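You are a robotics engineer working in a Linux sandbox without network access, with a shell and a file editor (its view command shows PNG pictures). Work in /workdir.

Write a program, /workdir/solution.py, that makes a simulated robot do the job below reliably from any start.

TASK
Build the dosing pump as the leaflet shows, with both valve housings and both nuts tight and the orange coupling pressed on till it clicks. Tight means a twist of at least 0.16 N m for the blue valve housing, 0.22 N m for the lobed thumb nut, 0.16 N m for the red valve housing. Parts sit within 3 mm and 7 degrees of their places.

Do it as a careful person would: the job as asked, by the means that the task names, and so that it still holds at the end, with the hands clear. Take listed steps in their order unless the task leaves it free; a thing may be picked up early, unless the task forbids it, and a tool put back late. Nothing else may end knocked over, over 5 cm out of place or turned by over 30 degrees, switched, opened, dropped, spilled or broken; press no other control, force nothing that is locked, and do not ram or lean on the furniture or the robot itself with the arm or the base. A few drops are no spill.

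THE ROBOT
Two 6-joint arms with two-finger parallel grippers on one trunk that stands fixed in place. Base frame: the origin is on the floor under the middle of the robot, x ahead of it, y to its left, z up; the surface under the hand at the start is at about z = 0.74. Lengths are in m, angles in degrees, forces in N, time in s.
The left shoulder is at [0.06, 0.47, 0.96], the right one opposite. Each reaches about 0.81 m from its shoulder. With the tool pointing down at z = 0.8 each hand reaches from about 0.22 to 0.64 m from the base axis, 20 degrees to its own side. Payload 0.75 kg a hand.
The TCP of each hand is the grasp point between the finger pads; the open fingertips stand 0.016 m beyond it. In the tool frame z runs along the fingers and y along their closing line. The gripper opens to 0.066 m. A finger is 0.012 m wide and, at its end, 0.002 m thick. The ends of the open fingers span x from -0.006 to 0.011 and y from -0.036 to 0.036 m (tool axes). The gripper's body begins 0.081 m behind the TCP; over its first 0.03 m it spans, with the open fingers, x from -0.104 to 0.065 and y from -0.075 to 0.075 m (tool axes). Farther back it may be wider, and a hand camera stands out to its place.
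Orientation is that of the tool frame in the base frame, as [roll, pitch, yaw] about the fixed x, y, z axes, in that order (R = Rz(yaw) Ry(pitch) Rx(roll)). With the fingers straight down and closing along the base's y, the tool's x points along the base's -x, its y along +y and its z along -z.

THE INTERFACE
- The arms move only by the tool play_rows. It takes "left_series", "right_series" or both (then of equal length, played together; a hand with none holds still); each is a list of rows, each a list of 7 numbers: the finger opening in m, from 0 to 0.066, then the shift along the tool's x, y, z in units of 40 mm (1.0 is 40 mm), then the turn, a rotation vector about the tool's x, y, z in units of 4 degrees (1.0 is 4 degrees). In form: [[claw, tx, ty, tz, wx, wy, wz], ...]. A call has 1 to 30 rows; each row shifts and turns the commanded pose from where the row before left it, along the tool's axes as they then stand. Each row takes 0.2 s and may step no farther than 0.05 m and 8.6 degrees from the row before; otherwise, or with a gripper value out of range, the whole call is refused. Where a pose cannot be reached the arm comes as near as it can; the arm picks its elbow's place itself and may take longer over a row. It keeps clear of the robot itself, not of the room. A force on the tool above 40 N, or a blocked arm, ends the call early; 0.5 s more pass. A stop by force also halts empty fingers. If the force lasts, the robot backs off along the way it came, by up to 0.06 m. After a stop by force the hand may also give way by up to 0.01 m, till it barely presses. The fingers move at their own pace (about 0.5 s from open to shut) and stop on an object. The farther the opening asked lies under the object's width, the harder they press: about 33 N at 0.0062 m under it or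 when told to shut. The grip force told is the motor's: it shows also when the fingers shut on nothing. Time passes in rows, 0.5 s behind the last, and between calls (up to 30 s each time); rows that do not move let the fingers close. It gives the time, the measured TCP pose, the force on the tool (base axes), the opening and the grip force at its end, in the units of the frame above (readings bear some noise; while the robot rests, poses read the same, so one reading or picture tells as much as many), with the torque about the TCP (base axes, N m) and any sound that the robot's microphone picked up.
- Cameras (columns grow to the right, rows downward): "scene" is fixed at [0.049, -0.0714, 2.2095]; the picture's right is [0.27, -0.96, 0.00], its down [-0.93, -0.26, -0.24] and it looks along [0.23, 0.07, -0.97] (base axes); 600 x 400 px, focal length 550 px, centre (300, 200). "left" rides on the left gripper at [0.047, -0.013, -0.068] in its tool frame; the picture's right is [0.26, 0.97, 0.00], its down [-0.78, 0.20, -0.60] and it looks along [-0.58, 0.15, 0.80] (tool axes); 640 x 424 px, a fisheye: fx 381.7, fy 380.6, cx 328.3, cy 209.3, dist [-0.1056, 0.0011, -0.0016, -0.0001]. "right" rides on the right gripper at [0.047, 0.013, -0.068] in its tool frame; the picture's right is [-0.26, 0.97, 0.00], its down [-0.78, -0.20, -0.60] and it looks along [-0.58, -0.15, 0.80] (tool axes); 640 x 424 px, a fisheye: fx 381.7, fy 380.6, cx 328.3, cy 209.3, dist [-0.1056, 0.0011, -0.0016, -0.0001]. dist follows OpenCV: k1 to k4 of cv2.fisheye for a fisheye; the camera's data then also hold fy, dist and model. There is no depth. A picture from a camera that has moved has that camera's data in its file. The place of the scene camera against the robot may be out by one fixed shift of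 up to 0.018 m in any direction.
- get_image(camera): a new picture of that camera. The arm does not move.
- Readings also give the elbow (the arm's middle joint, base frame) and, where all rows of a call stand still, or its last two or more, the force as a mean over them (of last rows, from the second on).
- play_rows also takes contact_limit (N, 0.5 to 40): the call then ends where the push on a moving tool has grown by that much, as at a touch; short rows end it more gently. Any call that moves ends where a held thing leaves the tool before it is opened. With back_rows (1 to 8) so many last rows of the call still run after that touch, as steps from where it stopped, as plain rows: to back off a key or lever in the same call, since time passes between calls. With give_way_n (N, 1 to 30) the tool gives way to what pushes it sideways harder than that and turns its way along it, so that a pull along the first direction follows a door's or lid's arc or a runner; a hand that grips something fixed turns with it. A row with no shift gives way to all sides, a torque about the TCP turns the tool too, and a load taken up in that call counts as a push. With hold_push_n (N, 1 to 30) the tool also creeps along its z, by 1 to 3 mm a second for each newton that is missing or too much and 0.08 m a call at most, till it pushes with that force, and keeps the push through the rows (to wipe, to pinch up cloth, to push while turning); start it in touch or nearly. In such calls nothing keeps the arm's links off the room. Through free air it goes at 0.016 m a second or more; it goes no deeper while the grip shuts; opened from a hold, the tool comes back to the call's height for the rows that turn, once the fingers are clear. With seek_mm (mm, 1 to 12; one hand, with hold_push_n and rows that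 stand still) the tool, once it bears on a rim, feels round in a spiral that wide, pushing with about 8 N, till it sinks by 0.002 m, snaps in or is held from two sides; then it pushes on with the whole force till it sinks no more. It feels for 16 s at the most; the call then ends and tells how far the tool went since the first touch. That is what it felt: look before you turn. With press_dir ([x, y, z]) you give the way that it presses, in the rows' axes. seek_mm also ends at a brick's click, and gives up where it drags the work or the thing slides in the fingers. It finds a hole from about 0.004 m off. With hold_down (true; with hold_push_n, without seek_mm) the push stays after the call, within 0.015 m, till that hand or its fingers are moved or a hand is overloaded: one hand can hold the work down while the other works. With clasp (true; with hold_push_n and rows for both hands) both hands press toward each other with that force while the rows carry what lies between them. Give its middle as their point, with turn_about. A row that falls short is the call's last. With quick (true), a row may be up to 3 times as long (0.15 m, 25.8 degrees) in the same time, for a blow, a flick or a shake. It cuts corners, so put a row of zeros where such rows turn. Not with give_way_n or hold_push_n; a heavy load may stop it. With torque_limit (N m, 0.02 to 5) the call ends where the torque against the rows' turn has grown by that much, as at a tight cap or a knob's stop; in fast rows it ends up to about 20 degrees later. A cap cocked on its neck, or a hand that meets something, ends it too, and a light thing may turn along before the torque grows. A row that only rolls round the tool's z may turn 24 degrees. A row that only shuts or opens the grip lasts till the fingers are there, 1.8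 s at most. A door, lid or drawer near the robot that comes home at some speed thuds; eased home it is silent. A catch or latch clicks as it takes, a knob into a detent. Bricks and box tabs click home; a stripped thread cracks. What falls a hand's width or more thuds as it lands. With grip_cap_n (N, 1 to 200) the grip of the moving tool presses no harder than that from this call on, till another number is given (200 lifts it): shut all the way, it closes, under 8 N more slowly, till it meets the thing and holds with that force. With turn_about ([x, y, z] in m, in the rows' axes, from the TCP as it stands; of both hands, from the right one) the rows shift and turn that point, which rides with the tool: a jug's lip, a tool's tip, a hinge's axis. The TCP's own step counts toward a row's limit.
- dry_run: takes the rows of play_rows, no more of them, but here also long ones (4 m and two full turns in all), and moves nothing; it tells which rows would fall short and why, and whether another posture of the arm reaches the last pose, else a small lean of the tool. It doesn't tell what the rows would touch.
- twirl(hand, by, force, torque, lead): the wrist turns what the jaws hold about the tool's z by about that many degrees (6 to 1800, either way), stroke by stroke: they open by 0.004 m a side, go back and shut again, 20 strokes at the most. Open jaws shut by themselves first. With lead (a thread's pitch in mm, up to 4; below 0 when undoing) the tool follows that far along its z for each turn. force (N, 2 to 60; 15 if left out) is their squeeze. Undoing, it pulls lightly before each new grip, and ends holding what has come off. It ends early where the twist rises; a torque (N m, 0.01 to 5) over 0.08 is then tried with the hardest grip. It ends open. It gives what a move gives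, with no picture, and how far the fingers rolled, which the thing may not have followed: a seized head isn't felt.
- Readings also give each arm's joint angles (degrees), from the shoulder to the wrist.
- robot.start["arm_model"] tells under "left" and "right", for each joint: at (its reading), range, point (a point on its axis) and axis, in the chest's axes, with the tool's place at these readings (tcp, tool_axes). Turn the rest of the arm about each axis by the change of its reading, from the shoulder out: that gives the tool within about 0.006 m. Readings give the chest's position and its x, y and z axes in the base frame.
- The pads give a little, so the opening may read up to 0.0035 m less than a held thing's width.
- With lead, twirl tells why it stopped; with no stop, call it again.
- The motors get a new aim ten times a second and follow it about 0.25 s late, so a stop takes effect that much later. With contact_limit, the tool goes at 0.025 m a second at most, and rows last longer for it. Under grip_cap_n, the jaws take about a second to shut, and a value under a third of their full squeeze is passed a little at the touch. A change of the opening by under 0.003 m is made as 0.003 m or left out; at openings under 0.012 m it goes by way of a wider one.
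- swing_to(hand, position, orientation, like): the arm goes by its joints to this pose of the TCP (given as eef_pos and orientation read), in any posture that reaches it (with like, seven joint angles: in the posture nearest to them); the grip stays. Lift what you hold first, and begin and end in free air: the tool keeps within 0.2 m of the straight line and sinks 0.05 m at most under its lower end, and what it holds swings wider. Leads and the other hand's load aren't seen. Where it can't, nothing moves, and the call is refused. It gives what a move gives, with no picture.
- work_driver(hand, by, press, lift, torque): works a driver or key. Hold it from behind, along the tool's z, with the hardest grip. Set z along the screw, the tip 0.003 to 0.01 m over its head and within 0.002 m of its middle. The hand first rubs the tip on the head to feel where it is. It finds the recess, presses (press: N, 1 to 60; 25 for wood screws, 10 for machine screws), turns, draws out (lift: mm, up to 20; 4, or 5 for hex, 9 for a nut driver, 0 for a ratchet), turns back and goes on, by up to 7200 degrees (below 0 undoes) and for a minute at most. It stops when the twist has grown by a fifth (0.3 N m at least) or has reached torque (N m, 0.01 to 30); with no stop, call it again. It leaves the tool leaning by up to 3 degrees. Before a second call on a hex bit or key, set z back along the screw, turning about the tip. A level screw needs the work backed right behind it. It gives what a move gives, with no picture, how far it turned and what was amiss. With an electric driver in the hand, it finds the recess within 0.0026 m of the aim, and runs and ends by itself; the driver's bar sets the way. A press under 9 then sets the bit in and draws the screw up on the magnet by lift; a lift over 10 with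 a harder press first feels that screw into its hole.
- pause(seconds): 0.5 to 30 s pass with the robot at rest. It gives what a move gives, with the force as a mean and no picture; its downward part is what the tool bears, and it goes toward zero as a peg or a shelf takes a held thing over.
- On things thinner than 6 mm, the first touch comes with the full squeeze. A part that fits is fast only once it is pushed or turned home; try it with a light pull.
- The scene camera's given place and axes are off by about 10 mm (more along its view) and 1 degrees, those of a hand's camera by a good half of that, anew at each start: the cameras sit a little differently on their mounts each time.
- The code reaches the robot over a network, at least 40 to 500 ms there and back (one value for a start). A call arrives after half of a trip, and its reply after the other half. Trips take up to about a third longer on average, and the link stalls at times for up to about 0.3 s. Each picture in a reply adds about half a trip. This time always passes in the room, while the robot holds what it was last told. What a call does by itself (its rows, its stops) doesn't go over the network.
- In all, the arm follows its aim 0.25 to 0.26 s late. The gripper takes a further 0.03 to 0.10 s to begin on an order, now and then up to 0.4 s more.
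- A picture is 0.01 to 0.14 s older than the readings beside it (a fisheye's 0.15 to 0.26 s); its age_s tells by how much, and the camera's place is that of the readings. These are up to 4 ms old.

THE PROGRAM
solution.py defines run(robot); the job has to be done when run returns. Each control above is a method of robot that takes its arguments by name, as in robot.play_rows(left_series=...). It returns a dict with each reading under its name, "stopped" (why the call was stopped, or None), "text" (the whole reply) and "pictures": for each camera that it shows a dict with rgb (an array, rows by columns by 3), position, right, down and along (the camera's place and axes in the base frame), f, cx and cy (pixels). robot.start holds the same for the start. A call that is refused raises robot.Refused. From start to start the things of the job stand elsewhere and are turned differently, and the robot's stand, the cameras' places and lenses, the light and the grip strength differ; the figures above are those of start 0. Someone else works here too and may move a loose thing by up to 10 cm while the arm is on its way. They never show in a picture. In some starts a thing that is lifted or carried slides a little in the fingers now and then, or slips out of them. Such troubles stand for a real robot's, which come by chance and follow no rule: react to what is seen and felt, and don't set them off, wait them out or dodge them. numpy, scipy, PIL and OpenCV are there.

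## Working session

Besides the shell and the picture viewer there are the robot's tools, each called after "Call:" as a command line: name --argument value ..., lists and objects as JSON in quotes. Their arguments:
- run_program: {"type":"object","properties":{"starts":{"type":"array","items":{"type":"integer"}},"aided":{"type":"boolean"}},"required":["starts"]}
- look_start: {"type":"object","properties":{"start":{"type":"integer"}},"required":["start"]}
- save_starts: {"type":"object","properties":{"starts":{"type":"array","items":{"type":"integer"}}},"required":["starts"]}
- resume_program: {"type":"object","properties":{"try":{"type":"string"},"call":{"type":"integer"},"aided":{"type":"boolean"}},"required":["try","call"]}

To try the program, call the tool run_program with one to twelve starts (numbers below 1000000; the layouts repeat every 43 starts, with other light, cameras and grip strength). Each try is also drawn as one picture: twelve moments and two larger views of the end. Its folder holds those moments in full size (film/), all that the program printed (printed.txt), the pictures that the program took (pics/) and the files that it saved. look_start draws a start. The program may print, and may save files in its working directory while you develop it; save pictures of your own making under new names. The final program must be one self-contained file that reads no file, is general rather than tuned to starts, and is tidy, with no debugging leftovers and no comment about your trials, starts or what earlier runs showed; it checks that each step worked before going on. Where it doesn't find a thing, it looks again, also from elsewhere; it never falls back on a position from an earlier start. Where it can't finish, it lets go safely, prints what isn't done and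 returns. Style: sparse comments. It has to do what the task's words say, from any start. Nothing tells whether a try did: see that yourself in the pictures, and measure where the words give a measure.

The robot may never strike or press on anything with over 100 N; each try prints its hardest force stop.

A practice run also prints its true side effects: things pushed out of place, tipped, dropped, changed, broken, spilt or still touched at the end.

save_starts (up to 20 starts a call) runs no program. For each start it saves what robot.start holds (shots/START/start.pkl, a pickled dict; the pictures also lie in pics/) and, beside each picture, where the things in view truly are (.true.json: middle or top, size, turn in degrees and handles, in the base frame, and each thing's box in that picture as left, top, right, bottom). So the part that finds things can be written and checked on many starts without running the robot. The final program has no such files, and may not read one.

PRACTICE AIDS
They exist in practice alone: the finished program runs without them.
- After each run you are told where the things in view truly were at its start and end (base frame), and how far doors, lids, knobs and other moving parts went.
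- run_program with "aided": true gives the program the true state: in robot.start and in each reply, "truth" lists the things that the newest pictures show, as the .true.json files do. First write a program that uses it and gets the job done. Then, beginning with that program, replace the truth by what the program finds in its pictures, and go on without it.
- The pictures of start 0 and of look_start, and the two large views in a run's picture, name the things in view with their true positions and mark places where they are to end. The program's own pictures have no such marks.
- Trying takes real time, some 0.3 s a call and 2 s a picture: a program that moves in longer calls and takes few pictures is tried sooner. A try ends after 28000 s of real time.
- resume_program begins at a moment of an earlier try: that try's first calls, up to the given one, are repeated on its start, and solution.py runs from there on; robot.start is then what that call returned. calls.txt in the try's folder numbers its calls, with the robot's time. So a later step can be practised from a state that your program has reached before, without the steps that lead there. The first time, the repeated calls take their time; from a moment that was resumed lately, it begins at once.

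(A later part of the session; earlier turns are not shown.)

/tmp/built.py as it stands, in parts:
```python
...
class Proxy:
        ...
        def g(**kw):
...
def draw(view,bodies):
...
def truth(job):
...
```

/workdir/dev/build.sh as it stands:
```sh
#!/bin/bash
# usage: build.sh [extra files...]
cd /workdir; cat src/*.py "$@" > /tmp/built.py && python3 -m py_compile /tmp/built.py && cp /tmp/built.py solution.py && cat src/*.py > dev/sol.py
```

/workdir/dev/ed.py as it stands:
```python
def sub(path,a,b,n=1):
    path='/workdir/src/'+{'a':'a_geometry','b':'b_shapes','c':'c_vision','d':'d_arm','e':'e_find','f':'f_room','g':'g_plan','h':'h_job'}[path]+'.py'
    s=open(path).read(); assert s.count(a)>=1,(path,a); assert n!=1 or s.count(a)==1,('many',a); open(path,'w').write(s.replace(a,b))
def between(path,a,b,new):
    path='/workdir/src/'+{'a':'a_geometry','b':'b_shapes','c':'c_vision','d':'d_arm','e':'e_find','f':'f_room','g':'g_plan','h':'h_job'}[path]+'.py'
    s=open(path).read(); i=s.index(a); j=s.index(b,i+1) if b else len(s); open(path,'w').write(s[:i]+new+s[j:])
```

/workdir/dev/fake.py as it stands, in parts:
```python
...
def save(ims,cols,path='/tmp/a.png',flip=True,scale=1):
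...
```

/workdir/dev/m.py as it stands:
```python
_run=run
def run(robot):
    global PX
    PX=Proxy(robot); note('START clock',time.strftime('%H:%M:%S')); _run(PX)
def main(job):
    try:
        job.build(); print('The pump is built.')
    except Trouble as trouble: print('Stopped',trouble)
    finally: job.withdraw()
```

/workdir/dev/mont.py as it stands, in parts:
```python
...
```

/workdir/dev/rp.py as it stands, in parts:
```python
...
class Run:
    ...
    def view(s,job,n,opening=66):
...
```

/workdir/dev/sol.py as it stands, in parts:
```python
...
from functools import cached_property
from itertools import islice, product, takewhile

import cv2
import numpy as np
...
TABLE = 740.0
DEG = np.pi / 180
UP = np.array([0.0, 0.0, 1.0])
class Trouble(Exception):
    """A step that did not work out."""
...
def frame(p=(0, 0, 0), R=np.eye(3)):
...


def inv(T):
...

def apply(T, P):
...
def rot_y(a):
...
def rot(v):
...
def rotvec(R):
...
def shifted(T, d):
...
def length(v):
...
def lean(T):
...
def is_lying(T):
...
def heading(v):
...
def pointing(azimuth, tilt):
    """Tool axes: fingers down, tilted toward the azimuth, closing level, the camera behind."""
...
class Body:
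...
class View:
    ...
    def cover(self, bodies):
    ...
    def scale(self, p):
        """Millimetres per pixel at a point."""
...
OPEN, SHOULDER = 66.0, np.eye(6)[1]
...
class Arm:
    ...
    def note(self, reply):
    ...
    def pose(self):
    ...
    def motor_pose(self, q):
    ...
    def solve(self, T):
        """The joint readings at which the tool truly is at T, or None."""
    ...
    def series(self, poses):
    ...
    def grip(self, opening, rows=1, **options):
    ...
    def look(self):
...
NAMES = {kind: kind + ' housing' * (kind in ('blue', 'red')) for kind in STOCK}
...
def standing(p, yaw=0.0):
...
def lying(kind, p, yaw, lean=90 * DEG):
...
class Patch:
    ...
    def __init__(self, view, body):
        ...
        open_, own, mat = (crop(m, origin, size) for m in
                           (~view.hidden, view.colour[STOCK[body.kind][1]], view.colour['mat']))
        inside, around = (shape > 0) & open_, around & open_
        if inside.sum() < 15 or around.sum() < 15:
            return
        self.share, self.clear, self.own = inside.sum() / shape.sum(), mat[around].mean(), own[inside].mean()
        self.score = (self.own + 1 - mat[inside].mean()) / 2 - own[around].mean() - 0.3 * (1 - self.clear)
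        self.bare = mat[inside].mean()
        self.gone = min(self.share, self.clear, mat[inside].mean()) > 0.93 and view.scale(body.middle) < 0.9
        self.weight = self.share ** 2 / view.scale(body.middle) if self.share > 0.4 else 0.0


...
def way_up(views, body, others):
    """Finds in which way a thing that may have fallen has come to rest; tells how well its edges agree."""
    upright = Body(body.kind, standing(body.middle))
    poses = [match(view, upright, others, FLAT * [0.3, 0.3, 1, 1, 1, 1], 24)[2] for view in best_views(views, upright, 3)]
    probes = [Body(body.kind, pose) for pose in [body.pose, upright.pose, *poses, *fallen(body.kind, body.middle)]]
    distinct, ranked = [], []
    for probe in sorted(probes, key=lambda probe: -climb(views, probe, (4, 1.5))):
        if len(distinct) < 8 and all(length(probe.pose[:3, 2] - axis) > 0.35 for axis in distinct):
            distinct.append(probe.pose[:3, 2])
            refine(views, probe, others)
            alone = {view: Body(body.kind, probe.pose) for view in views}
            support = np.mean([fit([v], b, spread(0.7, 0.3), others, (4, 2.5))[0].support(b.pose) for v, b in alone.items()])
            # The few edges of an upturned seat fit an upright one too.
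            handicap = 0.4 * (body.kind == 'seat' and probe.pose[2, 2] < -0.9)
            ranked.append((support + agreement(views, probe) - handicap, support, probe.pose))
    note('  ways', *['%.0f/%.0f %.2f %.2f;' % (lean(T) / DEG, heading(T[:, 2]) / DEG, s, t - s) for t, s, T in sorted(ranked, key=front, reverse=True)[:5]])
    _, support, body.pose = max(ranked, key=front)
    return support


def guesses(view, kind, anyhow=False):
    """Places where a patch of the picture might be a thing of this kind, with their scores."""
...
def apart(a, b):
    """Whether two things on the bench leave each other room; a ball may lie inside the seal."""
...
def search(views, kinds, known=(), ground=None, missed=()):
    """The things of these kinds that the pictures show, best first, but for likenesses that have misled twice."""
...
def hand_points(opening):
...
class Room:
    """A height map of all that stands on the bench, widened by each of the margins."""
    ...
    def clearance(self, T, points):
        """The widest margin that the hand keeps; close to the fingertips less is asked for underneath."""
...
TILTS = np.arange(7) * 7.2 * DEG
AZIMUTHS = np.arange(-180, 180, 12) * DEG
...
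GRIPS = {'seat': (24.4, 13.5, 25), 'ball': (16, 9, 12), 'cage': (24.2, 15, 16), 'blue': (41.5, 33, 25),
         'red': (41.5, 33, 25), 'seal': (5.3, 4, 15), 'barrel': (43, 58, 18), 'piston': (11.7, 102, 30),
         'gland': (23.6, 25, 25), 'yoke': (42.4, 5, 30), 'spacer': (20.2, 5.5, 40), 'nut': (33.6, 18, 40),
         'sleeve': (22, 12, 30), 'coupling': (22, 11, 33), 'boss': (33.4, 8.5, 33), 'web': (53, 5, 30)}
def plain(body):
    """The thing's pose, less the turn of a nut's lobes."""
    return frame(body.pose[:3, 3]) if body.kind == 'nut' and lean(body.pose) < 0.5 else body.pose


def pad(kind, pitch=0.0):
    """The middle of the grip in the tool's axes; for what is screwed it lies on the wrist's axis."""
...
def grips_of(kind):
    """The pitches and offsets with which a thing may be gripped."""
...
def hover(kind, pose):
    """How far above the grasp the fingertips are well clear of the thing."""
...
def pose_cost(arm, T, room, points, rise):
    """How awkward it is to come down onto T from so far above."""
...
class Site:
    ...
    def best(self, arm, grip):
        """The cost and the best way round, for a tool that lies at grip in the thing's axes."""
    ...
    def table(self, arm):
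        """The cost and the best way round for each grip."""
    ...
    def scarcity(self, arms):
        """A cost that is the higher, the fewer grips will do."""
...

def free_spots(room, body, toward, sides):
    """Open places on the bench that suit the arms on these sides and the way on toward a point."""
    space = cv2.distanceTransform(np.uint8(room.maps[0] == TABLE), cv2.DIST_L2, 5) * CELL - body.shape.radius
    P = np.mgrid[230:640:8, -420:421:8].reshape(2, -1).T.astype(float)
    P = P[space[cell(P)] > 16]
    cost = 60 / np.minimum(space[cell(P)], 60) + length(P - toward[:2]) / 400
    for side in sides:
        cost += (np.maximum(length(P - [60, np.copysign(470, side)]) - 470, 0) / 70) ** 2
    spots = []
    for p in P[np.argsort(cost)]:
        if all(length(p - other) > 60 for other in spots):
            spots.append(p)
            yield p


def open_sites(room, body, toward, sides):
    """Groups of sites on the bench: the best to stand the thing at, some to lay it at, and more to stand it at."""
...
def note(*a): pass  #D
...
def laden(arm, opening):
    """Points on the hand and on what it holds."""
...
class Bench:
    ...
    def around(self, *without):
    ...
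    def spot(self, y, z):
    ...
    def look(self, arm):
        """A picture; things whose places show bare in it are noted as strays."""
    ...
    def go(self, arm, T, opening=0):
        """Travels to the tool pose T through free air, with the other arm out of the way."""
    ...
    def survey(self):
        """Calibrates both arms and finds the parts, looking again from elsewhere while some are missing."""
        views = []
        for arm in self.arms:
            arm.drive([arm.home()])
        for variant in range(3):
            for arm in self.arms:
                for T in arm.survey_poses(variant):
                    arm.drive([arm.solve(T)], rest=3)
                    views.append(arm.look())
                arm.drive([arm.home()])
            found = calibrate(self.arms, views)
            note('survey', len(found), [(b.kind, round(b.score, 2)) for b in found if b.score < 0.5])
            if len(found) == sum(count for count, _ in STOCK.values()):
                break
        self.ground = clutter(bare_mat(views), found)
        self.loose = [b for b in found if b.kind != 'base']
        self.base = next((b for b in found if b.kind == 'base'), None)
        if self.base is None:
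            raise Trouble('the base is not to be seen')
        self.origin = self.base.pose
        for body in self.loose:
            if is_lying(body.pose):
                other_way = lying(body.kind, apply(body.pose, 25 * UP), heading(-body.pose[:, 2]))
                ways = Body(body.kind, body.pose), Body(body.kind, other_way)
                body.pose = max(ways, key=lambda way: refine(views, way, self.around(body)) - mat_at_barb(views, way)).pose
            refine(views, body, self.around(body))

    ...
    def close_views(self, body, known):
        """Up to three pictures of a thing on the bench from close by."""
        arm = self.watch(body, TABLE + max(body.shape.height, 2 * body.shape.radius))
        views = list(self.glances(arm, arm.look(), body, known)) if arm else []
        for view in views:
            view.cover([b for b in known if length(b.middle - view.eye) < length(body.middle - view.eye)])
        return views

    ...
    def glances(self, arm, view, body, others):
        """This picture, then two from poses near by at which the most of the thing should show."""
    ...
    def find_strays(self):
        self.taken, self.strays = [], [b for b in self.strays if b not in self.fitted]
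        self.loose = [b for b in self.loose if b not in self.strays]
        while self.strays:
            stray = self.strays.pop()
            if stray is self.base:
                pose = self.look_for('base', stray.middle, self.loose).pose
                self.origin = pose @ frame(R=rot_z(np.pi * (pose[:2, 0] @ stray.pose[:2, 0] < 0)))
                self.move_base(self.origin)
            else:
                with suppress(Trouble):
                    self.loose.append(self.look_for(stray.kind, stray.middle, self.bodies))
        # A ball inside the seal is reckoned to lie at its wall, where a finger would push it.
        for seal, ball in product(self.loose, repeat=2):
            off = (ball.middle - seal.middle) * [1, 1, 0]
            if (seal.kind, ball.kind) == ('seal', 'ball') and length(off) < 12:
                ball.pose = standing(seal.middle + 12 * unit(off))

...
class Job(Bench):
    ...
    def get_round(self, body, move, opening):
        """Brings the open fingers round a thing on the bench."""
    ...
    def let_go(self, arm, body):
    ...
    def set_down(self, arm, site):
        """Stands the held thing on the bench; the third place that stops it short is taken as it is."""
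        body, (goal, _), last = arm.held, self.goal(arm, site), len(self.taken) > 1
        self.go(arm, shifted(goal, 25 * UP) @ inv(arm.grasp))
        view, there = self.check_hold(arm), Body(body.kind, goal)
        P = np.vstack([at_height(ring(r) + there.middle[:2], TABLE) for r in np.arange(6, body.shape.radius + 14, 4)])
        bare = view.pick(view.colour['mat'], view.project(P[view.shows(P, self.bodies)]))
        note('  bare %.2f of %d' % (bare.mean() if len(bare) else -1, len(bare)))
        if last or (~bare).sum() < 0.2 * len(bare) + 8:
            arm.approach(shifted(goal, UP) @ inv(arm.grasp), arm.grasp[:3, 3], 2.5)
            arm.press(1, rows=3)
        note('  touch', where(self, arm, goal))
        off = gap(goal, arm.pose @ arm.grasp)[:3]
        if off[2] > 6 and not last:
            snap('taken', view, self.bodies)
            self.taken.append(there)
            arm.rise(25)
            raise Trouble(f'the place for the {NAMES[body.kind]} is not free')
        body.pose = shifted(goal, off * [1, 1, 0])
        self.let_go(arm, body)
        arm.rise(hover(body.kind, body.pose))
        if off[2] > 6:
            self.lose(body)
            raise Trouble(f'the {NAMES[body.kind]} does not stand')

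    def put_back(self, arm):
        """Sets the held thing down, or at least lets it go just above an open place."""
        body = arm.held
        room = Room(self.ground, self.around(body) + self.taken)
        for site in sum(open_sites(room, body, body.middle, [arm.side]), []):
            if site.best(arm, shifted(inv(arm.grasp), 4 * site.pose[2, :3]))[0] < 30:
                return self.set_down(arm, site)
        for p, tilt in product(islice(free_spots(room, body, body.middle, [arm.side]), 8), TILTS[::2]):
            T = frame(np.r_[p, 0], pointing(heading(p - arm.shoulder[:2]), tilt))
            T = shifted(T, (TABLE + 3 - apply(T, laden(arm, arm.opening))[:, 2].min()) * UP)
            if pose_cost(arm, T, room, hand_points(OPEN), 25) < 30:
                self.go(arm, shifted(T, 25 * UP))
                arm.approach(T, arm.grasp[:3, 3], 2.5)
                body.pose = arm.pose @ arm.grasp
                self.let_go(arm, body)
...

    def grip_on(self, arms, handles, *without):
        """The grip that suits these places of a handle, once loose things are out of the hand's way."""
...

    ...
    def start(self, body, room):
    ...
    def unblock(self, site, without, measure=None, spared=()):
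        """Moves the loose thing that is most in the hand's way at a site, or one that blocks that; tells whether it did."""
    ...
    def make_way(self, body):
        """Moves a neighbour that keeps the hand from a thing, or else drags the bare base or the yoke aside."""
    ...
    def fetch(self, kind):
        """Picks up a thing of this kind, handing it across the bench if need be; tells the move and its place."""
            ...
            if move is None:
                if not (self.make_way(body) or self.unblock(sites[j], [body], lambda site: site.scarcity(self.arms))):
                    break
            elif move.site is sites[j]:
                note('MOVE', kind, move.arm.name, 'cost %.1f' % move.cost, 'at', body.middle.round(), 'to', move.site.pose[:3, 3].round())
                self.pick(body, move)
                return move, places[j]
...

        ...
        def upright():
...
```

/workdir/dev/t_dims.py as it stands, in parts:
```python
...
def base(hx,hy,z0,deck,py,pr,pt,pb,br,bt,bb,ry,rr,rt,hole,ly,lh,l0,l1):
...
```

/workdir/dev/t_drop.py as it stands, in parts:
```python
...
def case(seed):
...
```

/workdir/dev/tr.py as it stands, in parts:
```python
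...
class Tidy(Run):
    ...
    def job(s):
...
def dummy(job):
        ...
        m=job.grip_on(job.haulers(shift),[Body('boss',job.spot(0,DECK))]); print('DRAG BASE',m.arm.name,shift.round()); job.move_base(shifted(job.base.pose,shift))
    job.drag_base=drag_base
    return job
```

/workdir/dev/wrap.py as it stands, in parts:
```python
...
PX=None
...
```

```bash
cd /workdir/dev; cat > e_tmp.py <<'E'
from ed import *
sub('e','''        self.gone = min(self.share, self.clear, mat[inside].mean()) > 0.93 and view.scale(body.middle) < 0.9
''','''        self.gone = self.share > 0.7 and self.own < 0.12 and mat[inside].mean() > 0.6 and view.scale(body.middle) < 0.9
''')
sub('h','''self.glances(arm, arm.look(), body, known)''','''self.glances(arm, self.look(arm), body, known)''')
sub('h','''            views.append(arm.look())
            views[-1].cover(known)''','''            views.append(self.look(arm))
            views[-1].cover(known)''')
sub('h','''        self.loose = [b for b in self.loose if b not in self.strays]
        while self.strays:
''','''        while self.strays:
            self.loose = [b for b in self.loose if b not in self.strays]
''')
between('h','''    def put_back(self, arm):''','''    def grip_on(self''','''    def shed(self, arm):
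        """Lets the held thing go just above an open place, where it is to be looked for."""
        body, room = arm.held, Room(self.ground, self.around(arm.held) + self.taken)
        spots = list(islice(free_spots(room, body, body.middle, [arm.side]), 8))
        for tilt, p in product(sorted(TILTS, key=lambda tilt: abs(tilt - arm.tilt)), spots):
            T = frame(R=pointing(heading(p - arm.shoulder[:2]), tilt))
            T = shifted(T, np.r_[p - (T @ arm.grasp)[:2, 3], TABLE + 3 - apply(T, laden(arm, OPEN))[:, 2].min()])
            if pose_cost(arm, T, room, hand_points(OPEN), 25) < 12:
                self.go(arm, shifted(T, 25 * UP))
                arm.approach(T, arm.grasp[:3, 3], 2.5)
                body.pose = arm.pose @ arm.grasp
                self.let_go(arm, body)
                arm.rise(body.shape.height + 25)
                return self.strays.append(body)
        raise Trouble(f'no room to put the {NAMES[body.kind]} down')

    def put_back(self, arm):
        body = arm.held
        room = Room(self.ground, self.around(body) + self.taken)
        for site in sum(open_sites(room, body, body.middle, [arm.side]), []):
            if site.best(arm, shifted(inv(arm.grasp), 4 * site.pose[2, :3]))[0] < 30:
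                return self.set_down(arm, site)
        self.shed(arm)

    def snatch(self, body):
        """Takes a thing that no proper grip reaches as it comes, to an open place; tells whether there was a way."""
        move = rough_grip(self.arms, body, self.room())
        if move:
            note('SNATCH', body.kind, move.arm.name, 'cost %.1f' % move.cost, 'at', body.middle.round())
            self.get_round(body, move, move.opening)
            move.arm.grip(0, grip_cap_n=GRIPS[body.kind][2])
            move.arm.held, move.arm.grasp = body, inv(move.arm.pose) @ body.pose
            move.arm.rise(25)
            self.shed(move.arm)
            self.find_strays()
        return move is not None

''')
sub('h','''                if not (self.make_way(body) or self.unblock(sites[j], [body], lambda site: site.scarcity(self.arms))):
                    break
''','''                if not (self.make_way(body) or self.unblock(sites[j], [body], lambda site: site.scarcity(self.arms))
                        or self.snatch(body)):
                    self.strays.append(body)
                    break
''')
sub('g','''def free_spots(''','''def rough_grip(arms, body, room):
    """The best way to get the fingers round a thing at all, though it may turn in them."""
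    options = []
    for opening in (OPEN, 48, 36):
        points = hand_points(opening)
        for arm, azimuth, tilt, roll in product(arms, AZIMUTHS, np.arange(-3, 10) * 7.2 * DEG, (0, 0.3, -0.3)):
            axes, middle = pointing(azimuth, tilt) @ rot([roll, 0, 0]), pad(body.kind, tilt)
            T = frame(body.middle - axes @ middle, axes)
            rise = max(TABLE + 2 - apply(T, points)[:, 2].min(), 0)
            T, skew = shifted(T, rise * UP), np.sin(2 * np.arccos(axes[:, 1] @ body.pose[:3, 2]))
            cost = pose_cost(arm, T, room, points, hover(body.kind, body.pose)) + 6 * skew ** 2 + rise + 5 * abs(roll)
            cost += 3 * sum(other is arm and length(rotvec(axes @ tried.T)) < 0.6 for other, tried in body.tried)
            if cost < np.inf and rise < 6:
                options.append(SimpleNamespace(cost=cost, arm=arm, grip=inv(plain(body)) @ T, pad=middle, opening=opening))
    return min(options, key=lambda move: move.cost, default=None)


def free_spots(''')
sub('a','''from itertools import islice, product, takewhile
''','''from itertools import islice, product, takewhile
from types import SimpleNamespace
''')
E
python3 e_tmp.py; cat ../src/*.py > sol.py; python3 - <<'E'
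import re
s=open('/workdir/dev/tr.py').read()
s=s.replace("    job.drag_base=drag_base\n","""    job.drag_base=drag_base
    def snatch(body):
        m=rough_grip(job.arms,body,job.room())
        if not m: return False
        T=plain(body)@m.grip; arm=m.arm; arm.joints=arm.solve(T); arm.read=arm.motor_pose(arm.joints); arm.held=body; arm.grasp=inv(T)@body.pose; arm.opening=20
        print('SHOVE',arm.name,round(m.cost,1),m.opening,'tilt %.0f'%(arm.tilt/DEG),'cos %.2f'%(T[:3,1]@body.pose[:3,2]),'roll %.2f'%T[2,1])
        def approach(T,*a): arm.joints=arm.solve(T); arm.read=arm.motor_pose(arm.joints)
        job.go=lambda *a:None; arm.approach=approach; arm.rise=lambda h:None; job.let_go=lambda *a:setattr(arm,'held',None)
        job.shed(arm); job.strays=[]; del arm.approach,arm.rise
        body.pose=lying(body.kind,body.middle,heading(body.pose[:,2])) if 0.7<lean(body.pose)<2.5 else standing(body.middle) if lean(body.pose)<1 else lying(body.kind,body.middle,0,np.pi)
        print('  now',body.middle.round()); return True
    job.snatch=snatch
""")
open('/workdir/dev/tr.py','w').write(s)
E
export OMP_NUM_THREADS=1 OPENBLAS_NUM_THREADS=1; (python3 t_drop.py v 38 76 120 122 170 188 194 222 234 > /tmp/d0.txt 2>&1 & python3 t_drop.py v 254 21 171 177 235 271 281 353 > /tmp/d1.txt 2>&1; wait); grep -h "SHOVE\|FAIL\| ok \|rror" /tmp/d0.txt /tmp/d1.txt
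```

```text
38 FAIL 053_start30 gland [537. -60.] lean 90/120 base [482.  -0.] relays 0 shoves 0 drags 0 14s
SHOVE left 3.3 66.0 tilt 43 cos -0.14 roll 0.00
76 ok 060_start182 sleeve [583.  22.] lean 90/-80 base [486. -99.] relays 0 shoves 0 drags 0 15s
SHOVE right 7.3 66.0 tilt 43 cos 0.95 roll 0.00
120 ok 060_start111 coupling [634. -60.] lean 90/120 base [425. -47.] relays 0 shoves 0 drags 0 17s
SHOVE left 10.9 66.0 tilt 29 cos 0.64 roll -0.00
122 ok 062_start226 coupling [555. 207.] lean 90/40 base [430.  48.] relays 0 shoves 0 drags 0 15s
SHOVE right 13.9 66.0 tilt 45 cos -0.22 roll -0.22
170 ok 062_start223 sleeve [429. -39.] lean 0/0 base [478.  -8.] relays 0 shoves 0 drags 0 11s
188 FAIL 060_start115 red [646.  46.] lean 90/-80 base [ 435. -150.] relays 0 shoves 0 drags 0 19s
194 FAIL 062_start230 coupling [489. -58.] lean 90/100 base [436. -48.] relays 0 shoves 0 drags 0 13s
SHOVE right 4.7 36 tilt 0 cos -0.10 roll 0.30
222 ok 060_start115 piston [ 496. -191.] lean 96/80 base [ 435. -150.] relays 0 shoves 0 drags 0 20s
SHOVE right 6.7 66.0 tilt -14 cos 0.00 roll 0.00
234 ok 060_start160 sleeve [ 328. -424.] lean 90/60 base [ 380. -296.] relays 0 shoves 0 drags 0 18s
SHOVE right 9.4 66.0 tilt -16 cos 0.35 roll 0.29
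254 ok 060_start110 gland [504. -82.] lean 118/140 base [481. -52.] relays 0 shoves 0 drags 0 15s
21 FAIL 060_start111 sleeve [467. -48.] lean 90/-140 base [425. -47.] relays 0 shoves 0 drags 0 13s
SHOVE left 8.6 66.0 tilt 36 cos 0.14 roll 0.00
171 ok 062_start223 red [598.  44.] lean 90/100 base [478.  -8.] relays 0 shoves 0 drags 0 23s
177 FAIL 062_start218 gland [679. -10.] lean 118/-80 base [479.   4.] relays 0 shoves 0 drags 0 15s
235 FAIL 062_start218 gland [707.  20.] lean 90/-80 base [479.   4.] relays 0 shoves 0 drags 0 14s
SHOVE right 1.4 66.0 tilt -14 cos 1.00 roll 0.00
271 ok 062_start231 sleeve [ 244. -196.] lean 90/100 base [ 433. -147.] relays 0 shoves 0 drags 0 17s
SHOVE right 6.6 66.0 tilt 31 cos 0.06 roll 0.26
281 ok 060_start176 gland [ 650. -141.] lean 118/140 base [481.  -4.] relays 0 shoves 0 drags 0 16s
353 FAIL 053_start26 sleeve [ 769. -249.] lean 90/-20 base [533. -50.] relays 0 shoves 0 drags 0 13s
```

```bash
cd /workdir/dev; cat > t_w.py <<'E'
from t_drop import *
for seed in map(int,sys.argv[1:]):
    name,kind,job,b=case(seed); s=job.start(b,job.room(b))
    print(seed,kind,b.middle.round(),heading(b.pose[:,2])/DEG)
    for a in job.arms: print('  ',a.name,[(round(g[0]/DEG),round(float(t),1)) for g,t in zip(grips_of(kind),s.table(a)[:,0]) if t<np.inf])
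    goal=job.site(kind,job.todo[kind][0],job.room(b))
    print('   spots',[p.round() for p in islice(free_spots(job.room(b),b,goal.pose[:3,3],(b.middle[1],goal.pose[1,3])),3)])
E
python3 t_w.py 76 234 222 171 281 170 271
```

```text
76 sleeve [583.  22. 751.] -80.00000000000003
   left []
   right []
   spots [array([318.,  -4.]), array([318.,  60.]), array([318., -68.])]
234 sleeve [ 328. -424.  751.] 59.99999999999999
   left []
   right []
   spots [array([ 270., -300.]), array([ 270., -364.]), array([ 270., -236.])]
222 piston [ 496. -191.  752.] 80.0
   left []
   right []
   spots [array([ 326., -148.]), array([326., -84.]), array([ 278., -188.])]
171 red [598.  44. 761.] 100.0
   left []
   right []
   spots [array([326.,  -4.]), array([326.,  60.]), array([326., -68.])]
281 gland [ 650. -141.  759.] 140.0
   left []
   right []
   spots [array([ 334., -124.]), array([ 438., -212.]), array([326., -60.])]
170 sleeve [429. -39. 751.] 0.0
   left []
   right []
   spots [array([ 366., -108.]), array([ 374., -172.]), array([ 454., -212.])]
271 sleeve [ 244. -196.  751.] 100.0
   left []
   right []
   spots [array([ 326., -148.]), array([ 326., -212.]), array([326., -84.])]
```

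```bash
cd /workdir/dev; cat > t_w.py <<'E'
from tr import *
sol.note=print
for name,n,kind in (('063_start232',1390,'nut'),('063_start241',816,'piston'),('063_start264',465,'blue')):
    r=Run(name); job=r.job(n); print('=====',name,job.base.middle.round(),[l[:150] for l in r.log if ' ways' in l][-1])
    ns=[k for k in sorted(r.pic) if k<=n][-4:]
    tr={}
    for k in sorted(r.truth):
        if k<=n:
            for t in r.truth[k] or []: tr[t['name']]=t
    T=[t for t in r.truth[ns[-1]] if NAMES.get(t['name'])==kind]; print([(t['name'],t['centre'],t.get('tilt')) for t in T])
    p=np.array(T[-1]['centre'])*1000
    b=min((b for b in job.loose if b.kind==kind),key=lambda b:length(b.middle-p)); job.loose.remove(b)
    if kind=='nut' and not job.todo['nut'][1:]: pass
    views=[r.view(job,k) for k in ns[1:]]; b.pose=standing(p); way_up(views,b,job.bodies); job.loose.append(b); print(b.middle.round(),lean(b.pose)/DEG,heading(b.pose[:,2])/DEG,job.todo[kind])
    try: dummy(job).fetch(kind)
    except Trouble as t: print(t)
    save([draw(v,job.bodies) for v in views],3,'/tmp/w_%s.png'%name,scale=0.7)
E
python3 t_w.py; python3 mont.py 1 1 n /tmp/w_063*.png
```

```text
===== 063_start232 [479.  49. 815.] 1390   ways 180/72 0.67 0.87; 90/-120 0.43 0.75; 90/-126 0.39 0.75; 64/164 0.35 0.78; 64/-114 0.35 0.73;
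[('lobed thumb nut', [0.477, 0.001, 0.892], 0), ('lobed thumb nut', [0.623, 0.003, 0.752], 180)]
  ways 180/65 0.68 0.87; 90/-120 0.44 0.75; 64/-88 0.42 0.75; 64/164 0.35 0.78; 64/-133 0.36 0.72;
[624.   4. 752.] 179.99996786134702 65.44892336513263 [48.1, -48.1]
MOVE nut right cost 6.4 at [ 653. -209.  752.] to [478.   1. 886.]
PICK nut right 6.4
===== 063_start241 [533. -48. 816.]  816   ways 96/-146 0.35 0.47; 0/162 0.32 0.11; 96/14 0.21 0.02; 96/116 0.04 -0.00; 96/180 0.02 -0.00;
[('pump piston', [0.642, 0.002, 0.805], 0)]
  ways 0/-29 0.80 0.49; 96/31 0.31 0.50; 96/-142 0.34 0.29; 96/67 0.17 0.45; 96/93 0.19 0.41;
[647.   4. 806.] 0.000330079315200507 -28.631162768914386 [0]
MOVE piston left cost 12.5 at [647.   4. 806.] to [533. -48. 783.]
PICK piston left 12.5
===== 063_start264 [427. -51. 815.]  465   ways 90/-6 0.68 0.90; 90/174 0.48 0.88; 0/95 0.26 0.53; 180/69 0.24 0.55; 90/-75 0.20 0.46;
[('blue valve housing', [0.317, 0.38, 0.761], 90)]
  ways 90/-6 0.67 0.90; 90/174 0.49 0.88; 180/62 0.24 0.55; 0/-75 0.24 0.53; 90/-74 0.21 0.46;
[316. 381. 761.] 89.99990041093224 -5.769857008070435 [102.4]
SHOVE left 4.7 66.0 tilt -7 cos 1.00 roll -0.00
  now [323. 338. 761.]
RELAY blue left 18.9 [323. 338. 761.] [294. 196. 740.] lean 0
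MOVE blue left cost 6.9 at [294. 196. 765.] to [427.  51. 775.]
PICK blue left 6.9
```

View /tmp/a.png

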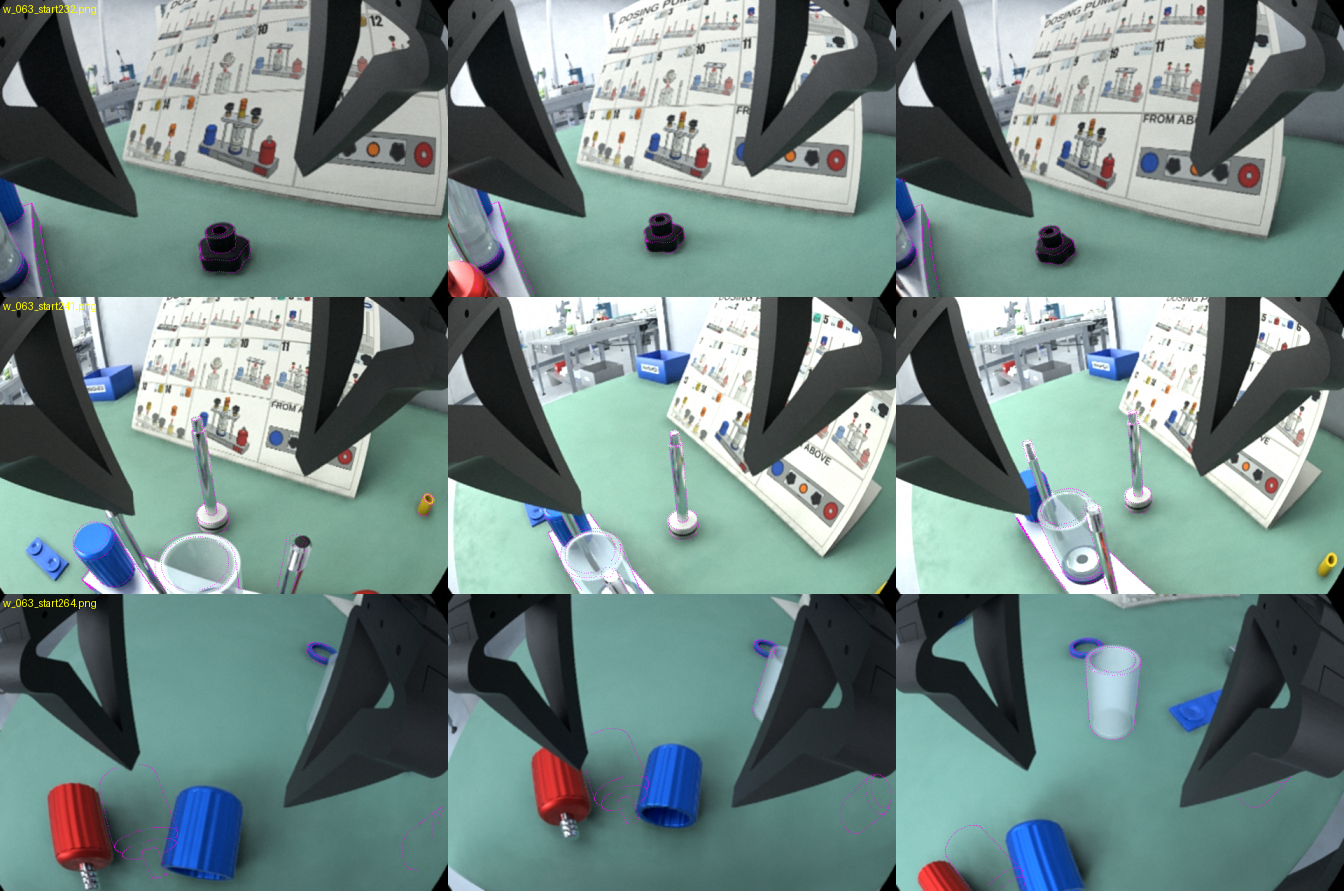

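```bash
cd /workdir/dev; cat > e_tmp.py <<'E'
from ed import *
sub('e','''    probes = [Body(body.kind, pose) for pose in [body.pose, upright.pose''','''    poses += [b.pose for view in views for _, b in guesses(view, body.kind)
              if length(b.middle - body.middle) < 100 and all(apart(b, other) for other in others)]
    probes = [Body(body.kind, pose) for pose in [body.pose, upright.pose''')
E
python3 e_tmp.py; cat ../src/*.py > sol.py; cat > t_w.py <<'E'
from tr import *
sol.note=print
r=Run('063_start241'); job=r.job(816); job.loose=[b for b in job.loose if b.kind!='piston']; known=job.bodies
v=r.view(job,807); v.cover(known); c=search([v],['piston'],known,job.ground); b=c[0]; print(b.middle.round(),lean(b.pose)/DEG,b.score)
ns=[k for k in sorted(r.pic) if k<=816][-3:]; views=[r.view(job,k) for k in ns]
for view in views:
    view.cover([x for x in known if length(x.middle - view.eye) < length(b.middle - view.eye)]); print([(round(p.score,2),g.middle.round()) for p,g in guesses(view,'piston')])
print(way_up(views,b,known),b.middle.round())
r=Run('063_start232'); job=r.job(1390); job.loose=[b for b in job.loose if b.kind!='nut']; job.todo['nut']=[48.1]; job.fitted.append(Body('nut',job.spot(-48.1,140)))
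job.loose.append(Body('nut',lying('nut',(624,4),0.3,np.pi)))
try: dummy(job).fetch('nut')
except Trouble as t: print(t)
E
python3 t_w.py
```

```text
[594. -31. 752.] 96.4 0.6656178703784551
[(np.float64(0.3), array([647.,   2., 806.]))]
[(np.float64(0.64), array([648.,   5., 806.]))]
[]
  ways 0/-26 0.80 0.50; 96/-159 0.32 0.48; 96/10 0.20 0.02; 96/-71 0.06 0.00; 96/98 0.05 0.01;
0.7990671387931662 [647.   4. 806.]
no way to bring the nut to its place
```

```bash
cd /workdir/dev; cat > t_w.py <<'E'
from tr import *
sol.note=print
r=Run('063_start232'); job=r.job(1390); job.loose=[b for b in job.loose if b.kind!='nut']; job.todo['nut']=[48.1]; job.fitted.append(Body('nut',job.spot(-48.1,140)))
body=Body('nut',lying('nut',(624,4),0.3,np.pi)); job.loose.append(body); print(body.middle, body.shape.height)
body.pose=shifted(body.pose,np.r_[624,4,body.middle[2]]-body.middle)
room=job.room(); arm=job.arms[1]; points=hand_points(OPEN)
for az in (24,36,48):
  for tilt in np.arange(5,10)*7.2:
    axes,middle=pointing(az*DEG,tilt*DEG),pad('nut',tilt*DEG); T=frame(body.middle-axes@middle,axes); rise=max(TABLE+2-apply(T,points)[:,2].min(),0); T=shifted(T,rise*UP)
    q=arm.solve(T); print(az,round(tilt),'rise %.1f'%rise,None if q is None else (q/DEG).round(),arm.solve(shifted(T,44*UP)) is not None,room.clearance(T,points),job.room(body).clearance(T,points),pose_cost(arm,T,room,points,44))
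print(rough_grip(job.arms,body,room))
s=job.start(body,job.room(body))
for a in job.arms: print('  ',a.name,[(round(g[0]/DEG),round(float(t),1)) for g,t in zip(grips_of('nut'),s.table(a)[:,0]) if t<np.inf])
try: dummy(job).fetch('nut')
except Trouble as t: print(t)
E
python3 t_w.py
```

```text
[624.   4. 752.] 24.0
24 36 rise 0.0 None False 0 0 inf
24 43 rise 0.1 None False 0 0 inf
24 50 rise 0.0 None True 0 0 inf
24 58 rise 0.0 None True 0 0 inf
24 65 rise 11.1 None True 0 0 inf
36 36 rise 0.0 None False 1 1 inf
36 43 rise 0.1 None False 0 0 inf
36 50 rise 0.0 None True 0 0 inf
36 58 rise 0.0 None False 0 0 inf
36 65 rise 11.1 None False 0 0 inf
48 36 rise 0.0 None False 5 5 inf
48 43 rise 0.1 None False 1 1 inf
48 50 rise 0.0 None True 1 1 inf
48 58 rise 0.0 None True 1 1 inf
48 65 rise 11.1 None False 0 0 inf
None
   left []
   right []
no way to bring the nut to its place
```

```bash
cd /workdir/dev; grep -n -A3 "def is_lying" ../src/*.py; cat > e_tmp.py <<'E'
from ed import *
sub('g','''    return frame(body.pose[:3, 3]) if body.kind == 'nut' and lean(body.pose) < 0.5 else body.pose
''','''    if body.kind != 'nut' or is_lying(body.pose):
        return body.pose
    return frame(body.pose[:3, 3], rot_y(np.pi * (body.pose[2, 2] < 0)))
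''')
between('h','''        spots = list(islice(free_spots(room, body, body.middle, [arm.side]), 8))''','''                self.go(arm, shifted(T, 25 * UP))''','''        spots, points = list(islice(free_spots(room, body, body.middle, [arm.side]), 8)), laden(arm, OPEN)
        for tilt, p in product(sorted(TILTS, key=lambda tilt: abs(tilt - arm.tilt)), spots):
            T = frame(R=pointing(heading(p - arm.shoulder[:2]), tilt))
            T[:3, 3] = np.r_[p - Body(body.kind, T @ arm.grasp).middle[:2], TABLE + 3 - apply(T, points)[:, 2].min()]
            if pose_cost(arm, T, room, points, 25) < 12:
''')
sub('h','''                arm.rise(body.shape.height + 25)
''','''                arm.rise(hover(body.kind, body.pose))
''')
E
python3 e_tmp.py; cat > m_slip.py <<'E'
_rows,_pick,_fetch=Arm.rows,Job.pick,Job.fetch
SLIP=dict(due=False,n=0,sn=0,early=False)
def pick(self,body,move):
    rng=np.random.default_rng(PX.n+int(abs(self.base.middle[0])*977)); SLIP['rng']=rng
    SLIP['due']=SLIP['n']<3 and body.kind not in('seat','ball','cage') and rng.random()<0.2
    SLIP['early']=rng.random()<0.25
    _pick(self,body,move)
def rows(self,poses,**options):
    if SLIP['due'] and self.held and not options and (len(poses)>5 or SLIP['early'] and len(poses)>2):
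        SLIP['due']=False; SLIP['n']+=1
        k=int(SLIP['rng'].integers(1,min(len(poses)-3,8))) if len(poses)>5 else len(poses)-2; s=self.series(poses[:k+4])
        for row in s[self.name+'_series'][k:]: row[0]=min(self.opening+9,66)/1000
        self.note(self.robot.play_rows(**s)); self.grip(self.opening,rows=2); self.asked=0
        if len(poses)<=5: self.grip(0,rows=4)
        note('FORCED SLIP',self.held.kind,'row',k,'of',len(poses),(self.pose@self.grasp)[:3,3].round())
        return False
    return _rows(self,poses,**options)
def fetch(self,kind):
    rng=np.random.default_rng(PX.n+int(abs(self.base.middle[0])*911))
    stock=[b for b in self.loose if b.kind==kind and kind not in('ball','seat','cage')]
    down=[b for b in stock if lean(b.pose)>0.5]
    if SLIP['sn']<2 and stock and rng.random()<(0.35 if down else 0.03):
        SLIP['sn']+=1; note('FORCED SNATCH',kind); self.snatch((down or stock)[0])
    return _fetch(self,kind)
Arm.rows,Job.pick,Job.fetch=rows,pick,fetch
E
cat ../src/*.py > sol.py; export OMP_NUM_THREADS=1 OPENBLAS_NUM_THREADS=1; (python3 t_drop.py l 76 120 122 170  222 > /tmp/d0.txt 2>&1 & python3 t_drop.py l 234 254 171 271 281 > /tmp/d1.txt 2>&1; wait); cat /tmp/d0.txt /tmp/d1.txt; cat wrap.py | head -70
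```

```text
../src/a_geometry.py:101:def is_lying(T):
../src/a_geometry.py-102-    return abs(T[2, 2]) < 0.5
../src/a_geometry.py-103-
../src/a_geometry.py-104-
76 ok 060_start182 sleeve [583.  22.] lean 90/-80 base [486. -99.] relays 0 shoves 1 drags 0 17s
120 ok 060_start111 coupling [634. -60.] lean 90/120 base [425. -47.] relays 1 shoves 1 drags 0 19s
122 ok 062_start226 coupling [555. 207.] lean 90/40 base [430.  48.] relays 0 shoves 1 drags 0 17s
170 ok 062_start223 sleeve [429. -39.] lean 0/0 base [478.  -8.] relays 0 shoves 1 drags 0 13s
222 ok 060_start115 piston [ 496. -191.] lean 96/80 base [ 435. -150.] relays 2 shoves 1 drags 0 27s
234 ok 060_start160 sleeve [ 328. -424.] lean 90/60 base [ 380. -296.] relays 2 shoves 1 drags 0 18s
254 ok 060_start110 gland [504. -82.] lean 118/140 base [481. -52.] relays 0 shoves 1 drags 0 18s
171 ok 062_start223 red [598.  44.] lean 90/100 base [478.  -8.] relays 1 shoves 1 drags 0 26s
271 ok 062_start231 sleeve [ 244. -196.] lean 90/100 base [ 433. -147.] relays 1 shoves 1 drags 0 20s
281 ok 060_start176 gland [ 650. -141.] lean 118/140 base [481.  -4.] relays 0 shoves 1 drags 0 18s
import pickle,os,json,time
np.set_printoptions(precision=2,suppress=True,linewidth=200)
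LOG=open('log.txt','w')
class Proxy:
    def __init__(s,r,n=0): s.r=r; s.n=n; s.start=r.start; s.Refused=r.Refused; s.t=0; s.truth=None
    def __getattr__(s,k):
        f=getattr(s.r,k)
        def g(**kw):
            if time.time()>DEADLINE: raise SystemExit('out of time')
            s.n+=1; out=f(**kw); s.t=out.get('t',s.t); s.truth=out.get('truth',s.truth)
            if k=='get_image': TR.write(json.dumps([s.n,s.t,s.truth])+'\n'); TR.flush()
            if k!='dry_run':
                odd=[l[:230] for l in out['text'].split('\n') if l and not l.startswith(('left_','right_','t:','chest','truth','left joints','right joints','stops so far')) and k!='get_image']
                if odd: note('    >>',k,{a:b for a,b in kw.items() if 'series' not in a},' | '.join(odd))
            return out
        return g
PX=None
DEADLINE=float(open('/workdir/dev/deadline').read())
TR=open('truth.jsonl','w')
def note(*a): print(f'{PX.n:4d}',*a,file=LOG,flush=True)
def checkpoint(job,name):
    for a in job.arms: a.robot=None; a.reply={k:v for k,v in a.reply.items() if k!='pictures'}
    st=lambda b:(b.kind,b.pose,b.turned,b.tight)
    pickle.dump(dict(n=PX.n,job={k:v for k,v in job.__dict__.items() if k not in('arms','loose','fitted','base','missed','strays','taken','last_view')},loose=[st(b) for b in job.loose],fitted=[st(b) for b in job.fitted],base=st(job.base),
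        arms=[{**a.__dict__,'traced':None,'held':job.loose.index(a.held) if a.held else None} for a in job.arms]),open(f'ck_{name}.pkl','wb'))
    for a in job.arms: a.robot=PX
    note('CHECKPOINT',name,'t',PX.t,'clock',time.strftime('%H:%M:%S'),'cpu %.0f'%time.process_time())
def mkbody(s):
    b=Body(*s[:2])
    if len(s)>2: b.turned,b.tight=s[2:]
    return b
def restore(robot,path,n=None):
    global PX
    d=pickle.load(open(path,'rb')); PX=Proxy(robot,n or d['n']); job=Job.__new__(Job); job.__dict__.update(d['job']); job.missed=[]; job.strays=[]; job.taken=[]; job.unsure=False
    job.loose=[mkbody(b) for b in d['loose']]; job.fitted=[mkbody(b) for b in d['fitted']]; job.base=mkbody(d['base']); job.arms=[]
    for s in d['arms']:
        a=Arm.__new__(Arm); a.__dict__.update(s); a.robot=PX; a.held=None if s['held'] is None else job.loose[s['held']]; job.arms.append(a)
    if 'todo' not in d['job']:
        job.todo={k:[y for y in s[0] if not any(b.kind==k and abs((inv(job.base.pose)@b.pose)[1,3]-y)<10 for b in job.fitted)] for k,s in STEPS.items()}
        for b in job.fitted:
            z=RESTS.get(b.kind,STEPS[b.kind][1]); b.pose=shifted(b.pose,(job.base.pose[2,3]+z-b.pose[2,3])*UP)
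    return job
def fresh(robot):
    global PX
    PX=Proxy(robot); note('START clock',time.strftime('%H:%M:%S')); return Job(PX)
def where(job,arm,goal):
    g=gap(goal,arm.pose@arm.grasp); return f'off {g[:3].round(1)} tilt {(g[3:]/DEG).round(1)} F {arm.force} t {PX.t}'
def draw(view,bodies):
    im=view.rgb.copy()
    for b in bodies:
        if not view.within(view.project(b.middle),-200): continue
        P,_=b.shape.outline(apply(inv(b.pose),view.eye),5*view.scale(b.middle)); P=apply(b.pose,P); P=P[view.shows(P,[x for x in bodies if x is not b])]
        for u in view.project(P): cv2.circle(im,tuple(np.int32(np.round(u))),0,(255,0,255),-1)
    return im
def snap(name,view,bodies): cv2.imwrite(f'o_{PX.n:04d}_{name}.jpg',draw(view,bodies)[::-1,::-1,::-1],[cv2.IMWRITE_JPEG_QUALITY,92])
LONG={'valve seat':'seat','valve ball':'ball','ball cage':'cage','brass spacer':'spacer','barrel seal':'seal','pump barrel':'barrel','pump piston':'piston','rod gland':'gland','pump yoke':'yoke','stroke sleeve':'sleeve','blue valve housing':'blue','red valve housing':'red','lobed thumb nut':'nut','rod coupling':'coupling','pump block':'base'}
def truth(job):
    if PX.truth:
        b=job.base.pose[:3,3]
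        note('  TRUTH',*[f"{LONG.get(t['name'],t['name'])} {(np.array(t['centre'][:2])*1000-b[:2]).round()} z{t['foot_top_z'][0]*1000-740:.0f} t{t['tilt']};" for t in PX.truth if abs(t['centre'][0]*1000-b[0])<35 and abs(t['centre'][1]*1000-b[1])<135])
SEEN=[0]
def stage(job,name):
    if PX.n>SEEN[0] and PX.t: truth(job); checkpoint(job,name)
    SEEN[0]=PX.n
```

```bash
cd /workdir; echo $(( $(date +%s)+150*60 )) > dev/deadline; dev/build.sh dev/wrap.py dev/m.py dev/m_slip.py; python3 -c "import ast;ast.parse(open('solution.py').read())"; tail -5 solution.py
```

```text
    down=[b for b in stock if lean(b.pose)>0.5]
    if SLIP['sn']<2 and stock and rng.random()<(0.35 if down else 0.03):
        SLIP['sn']+=1; note('FORCED SNATCH',kind); self.snatch((down or stock)[0])
    return _fetch(self,kind)
Arm.rows,Job.pick,Job.fetch=rows,pick,fetch
```

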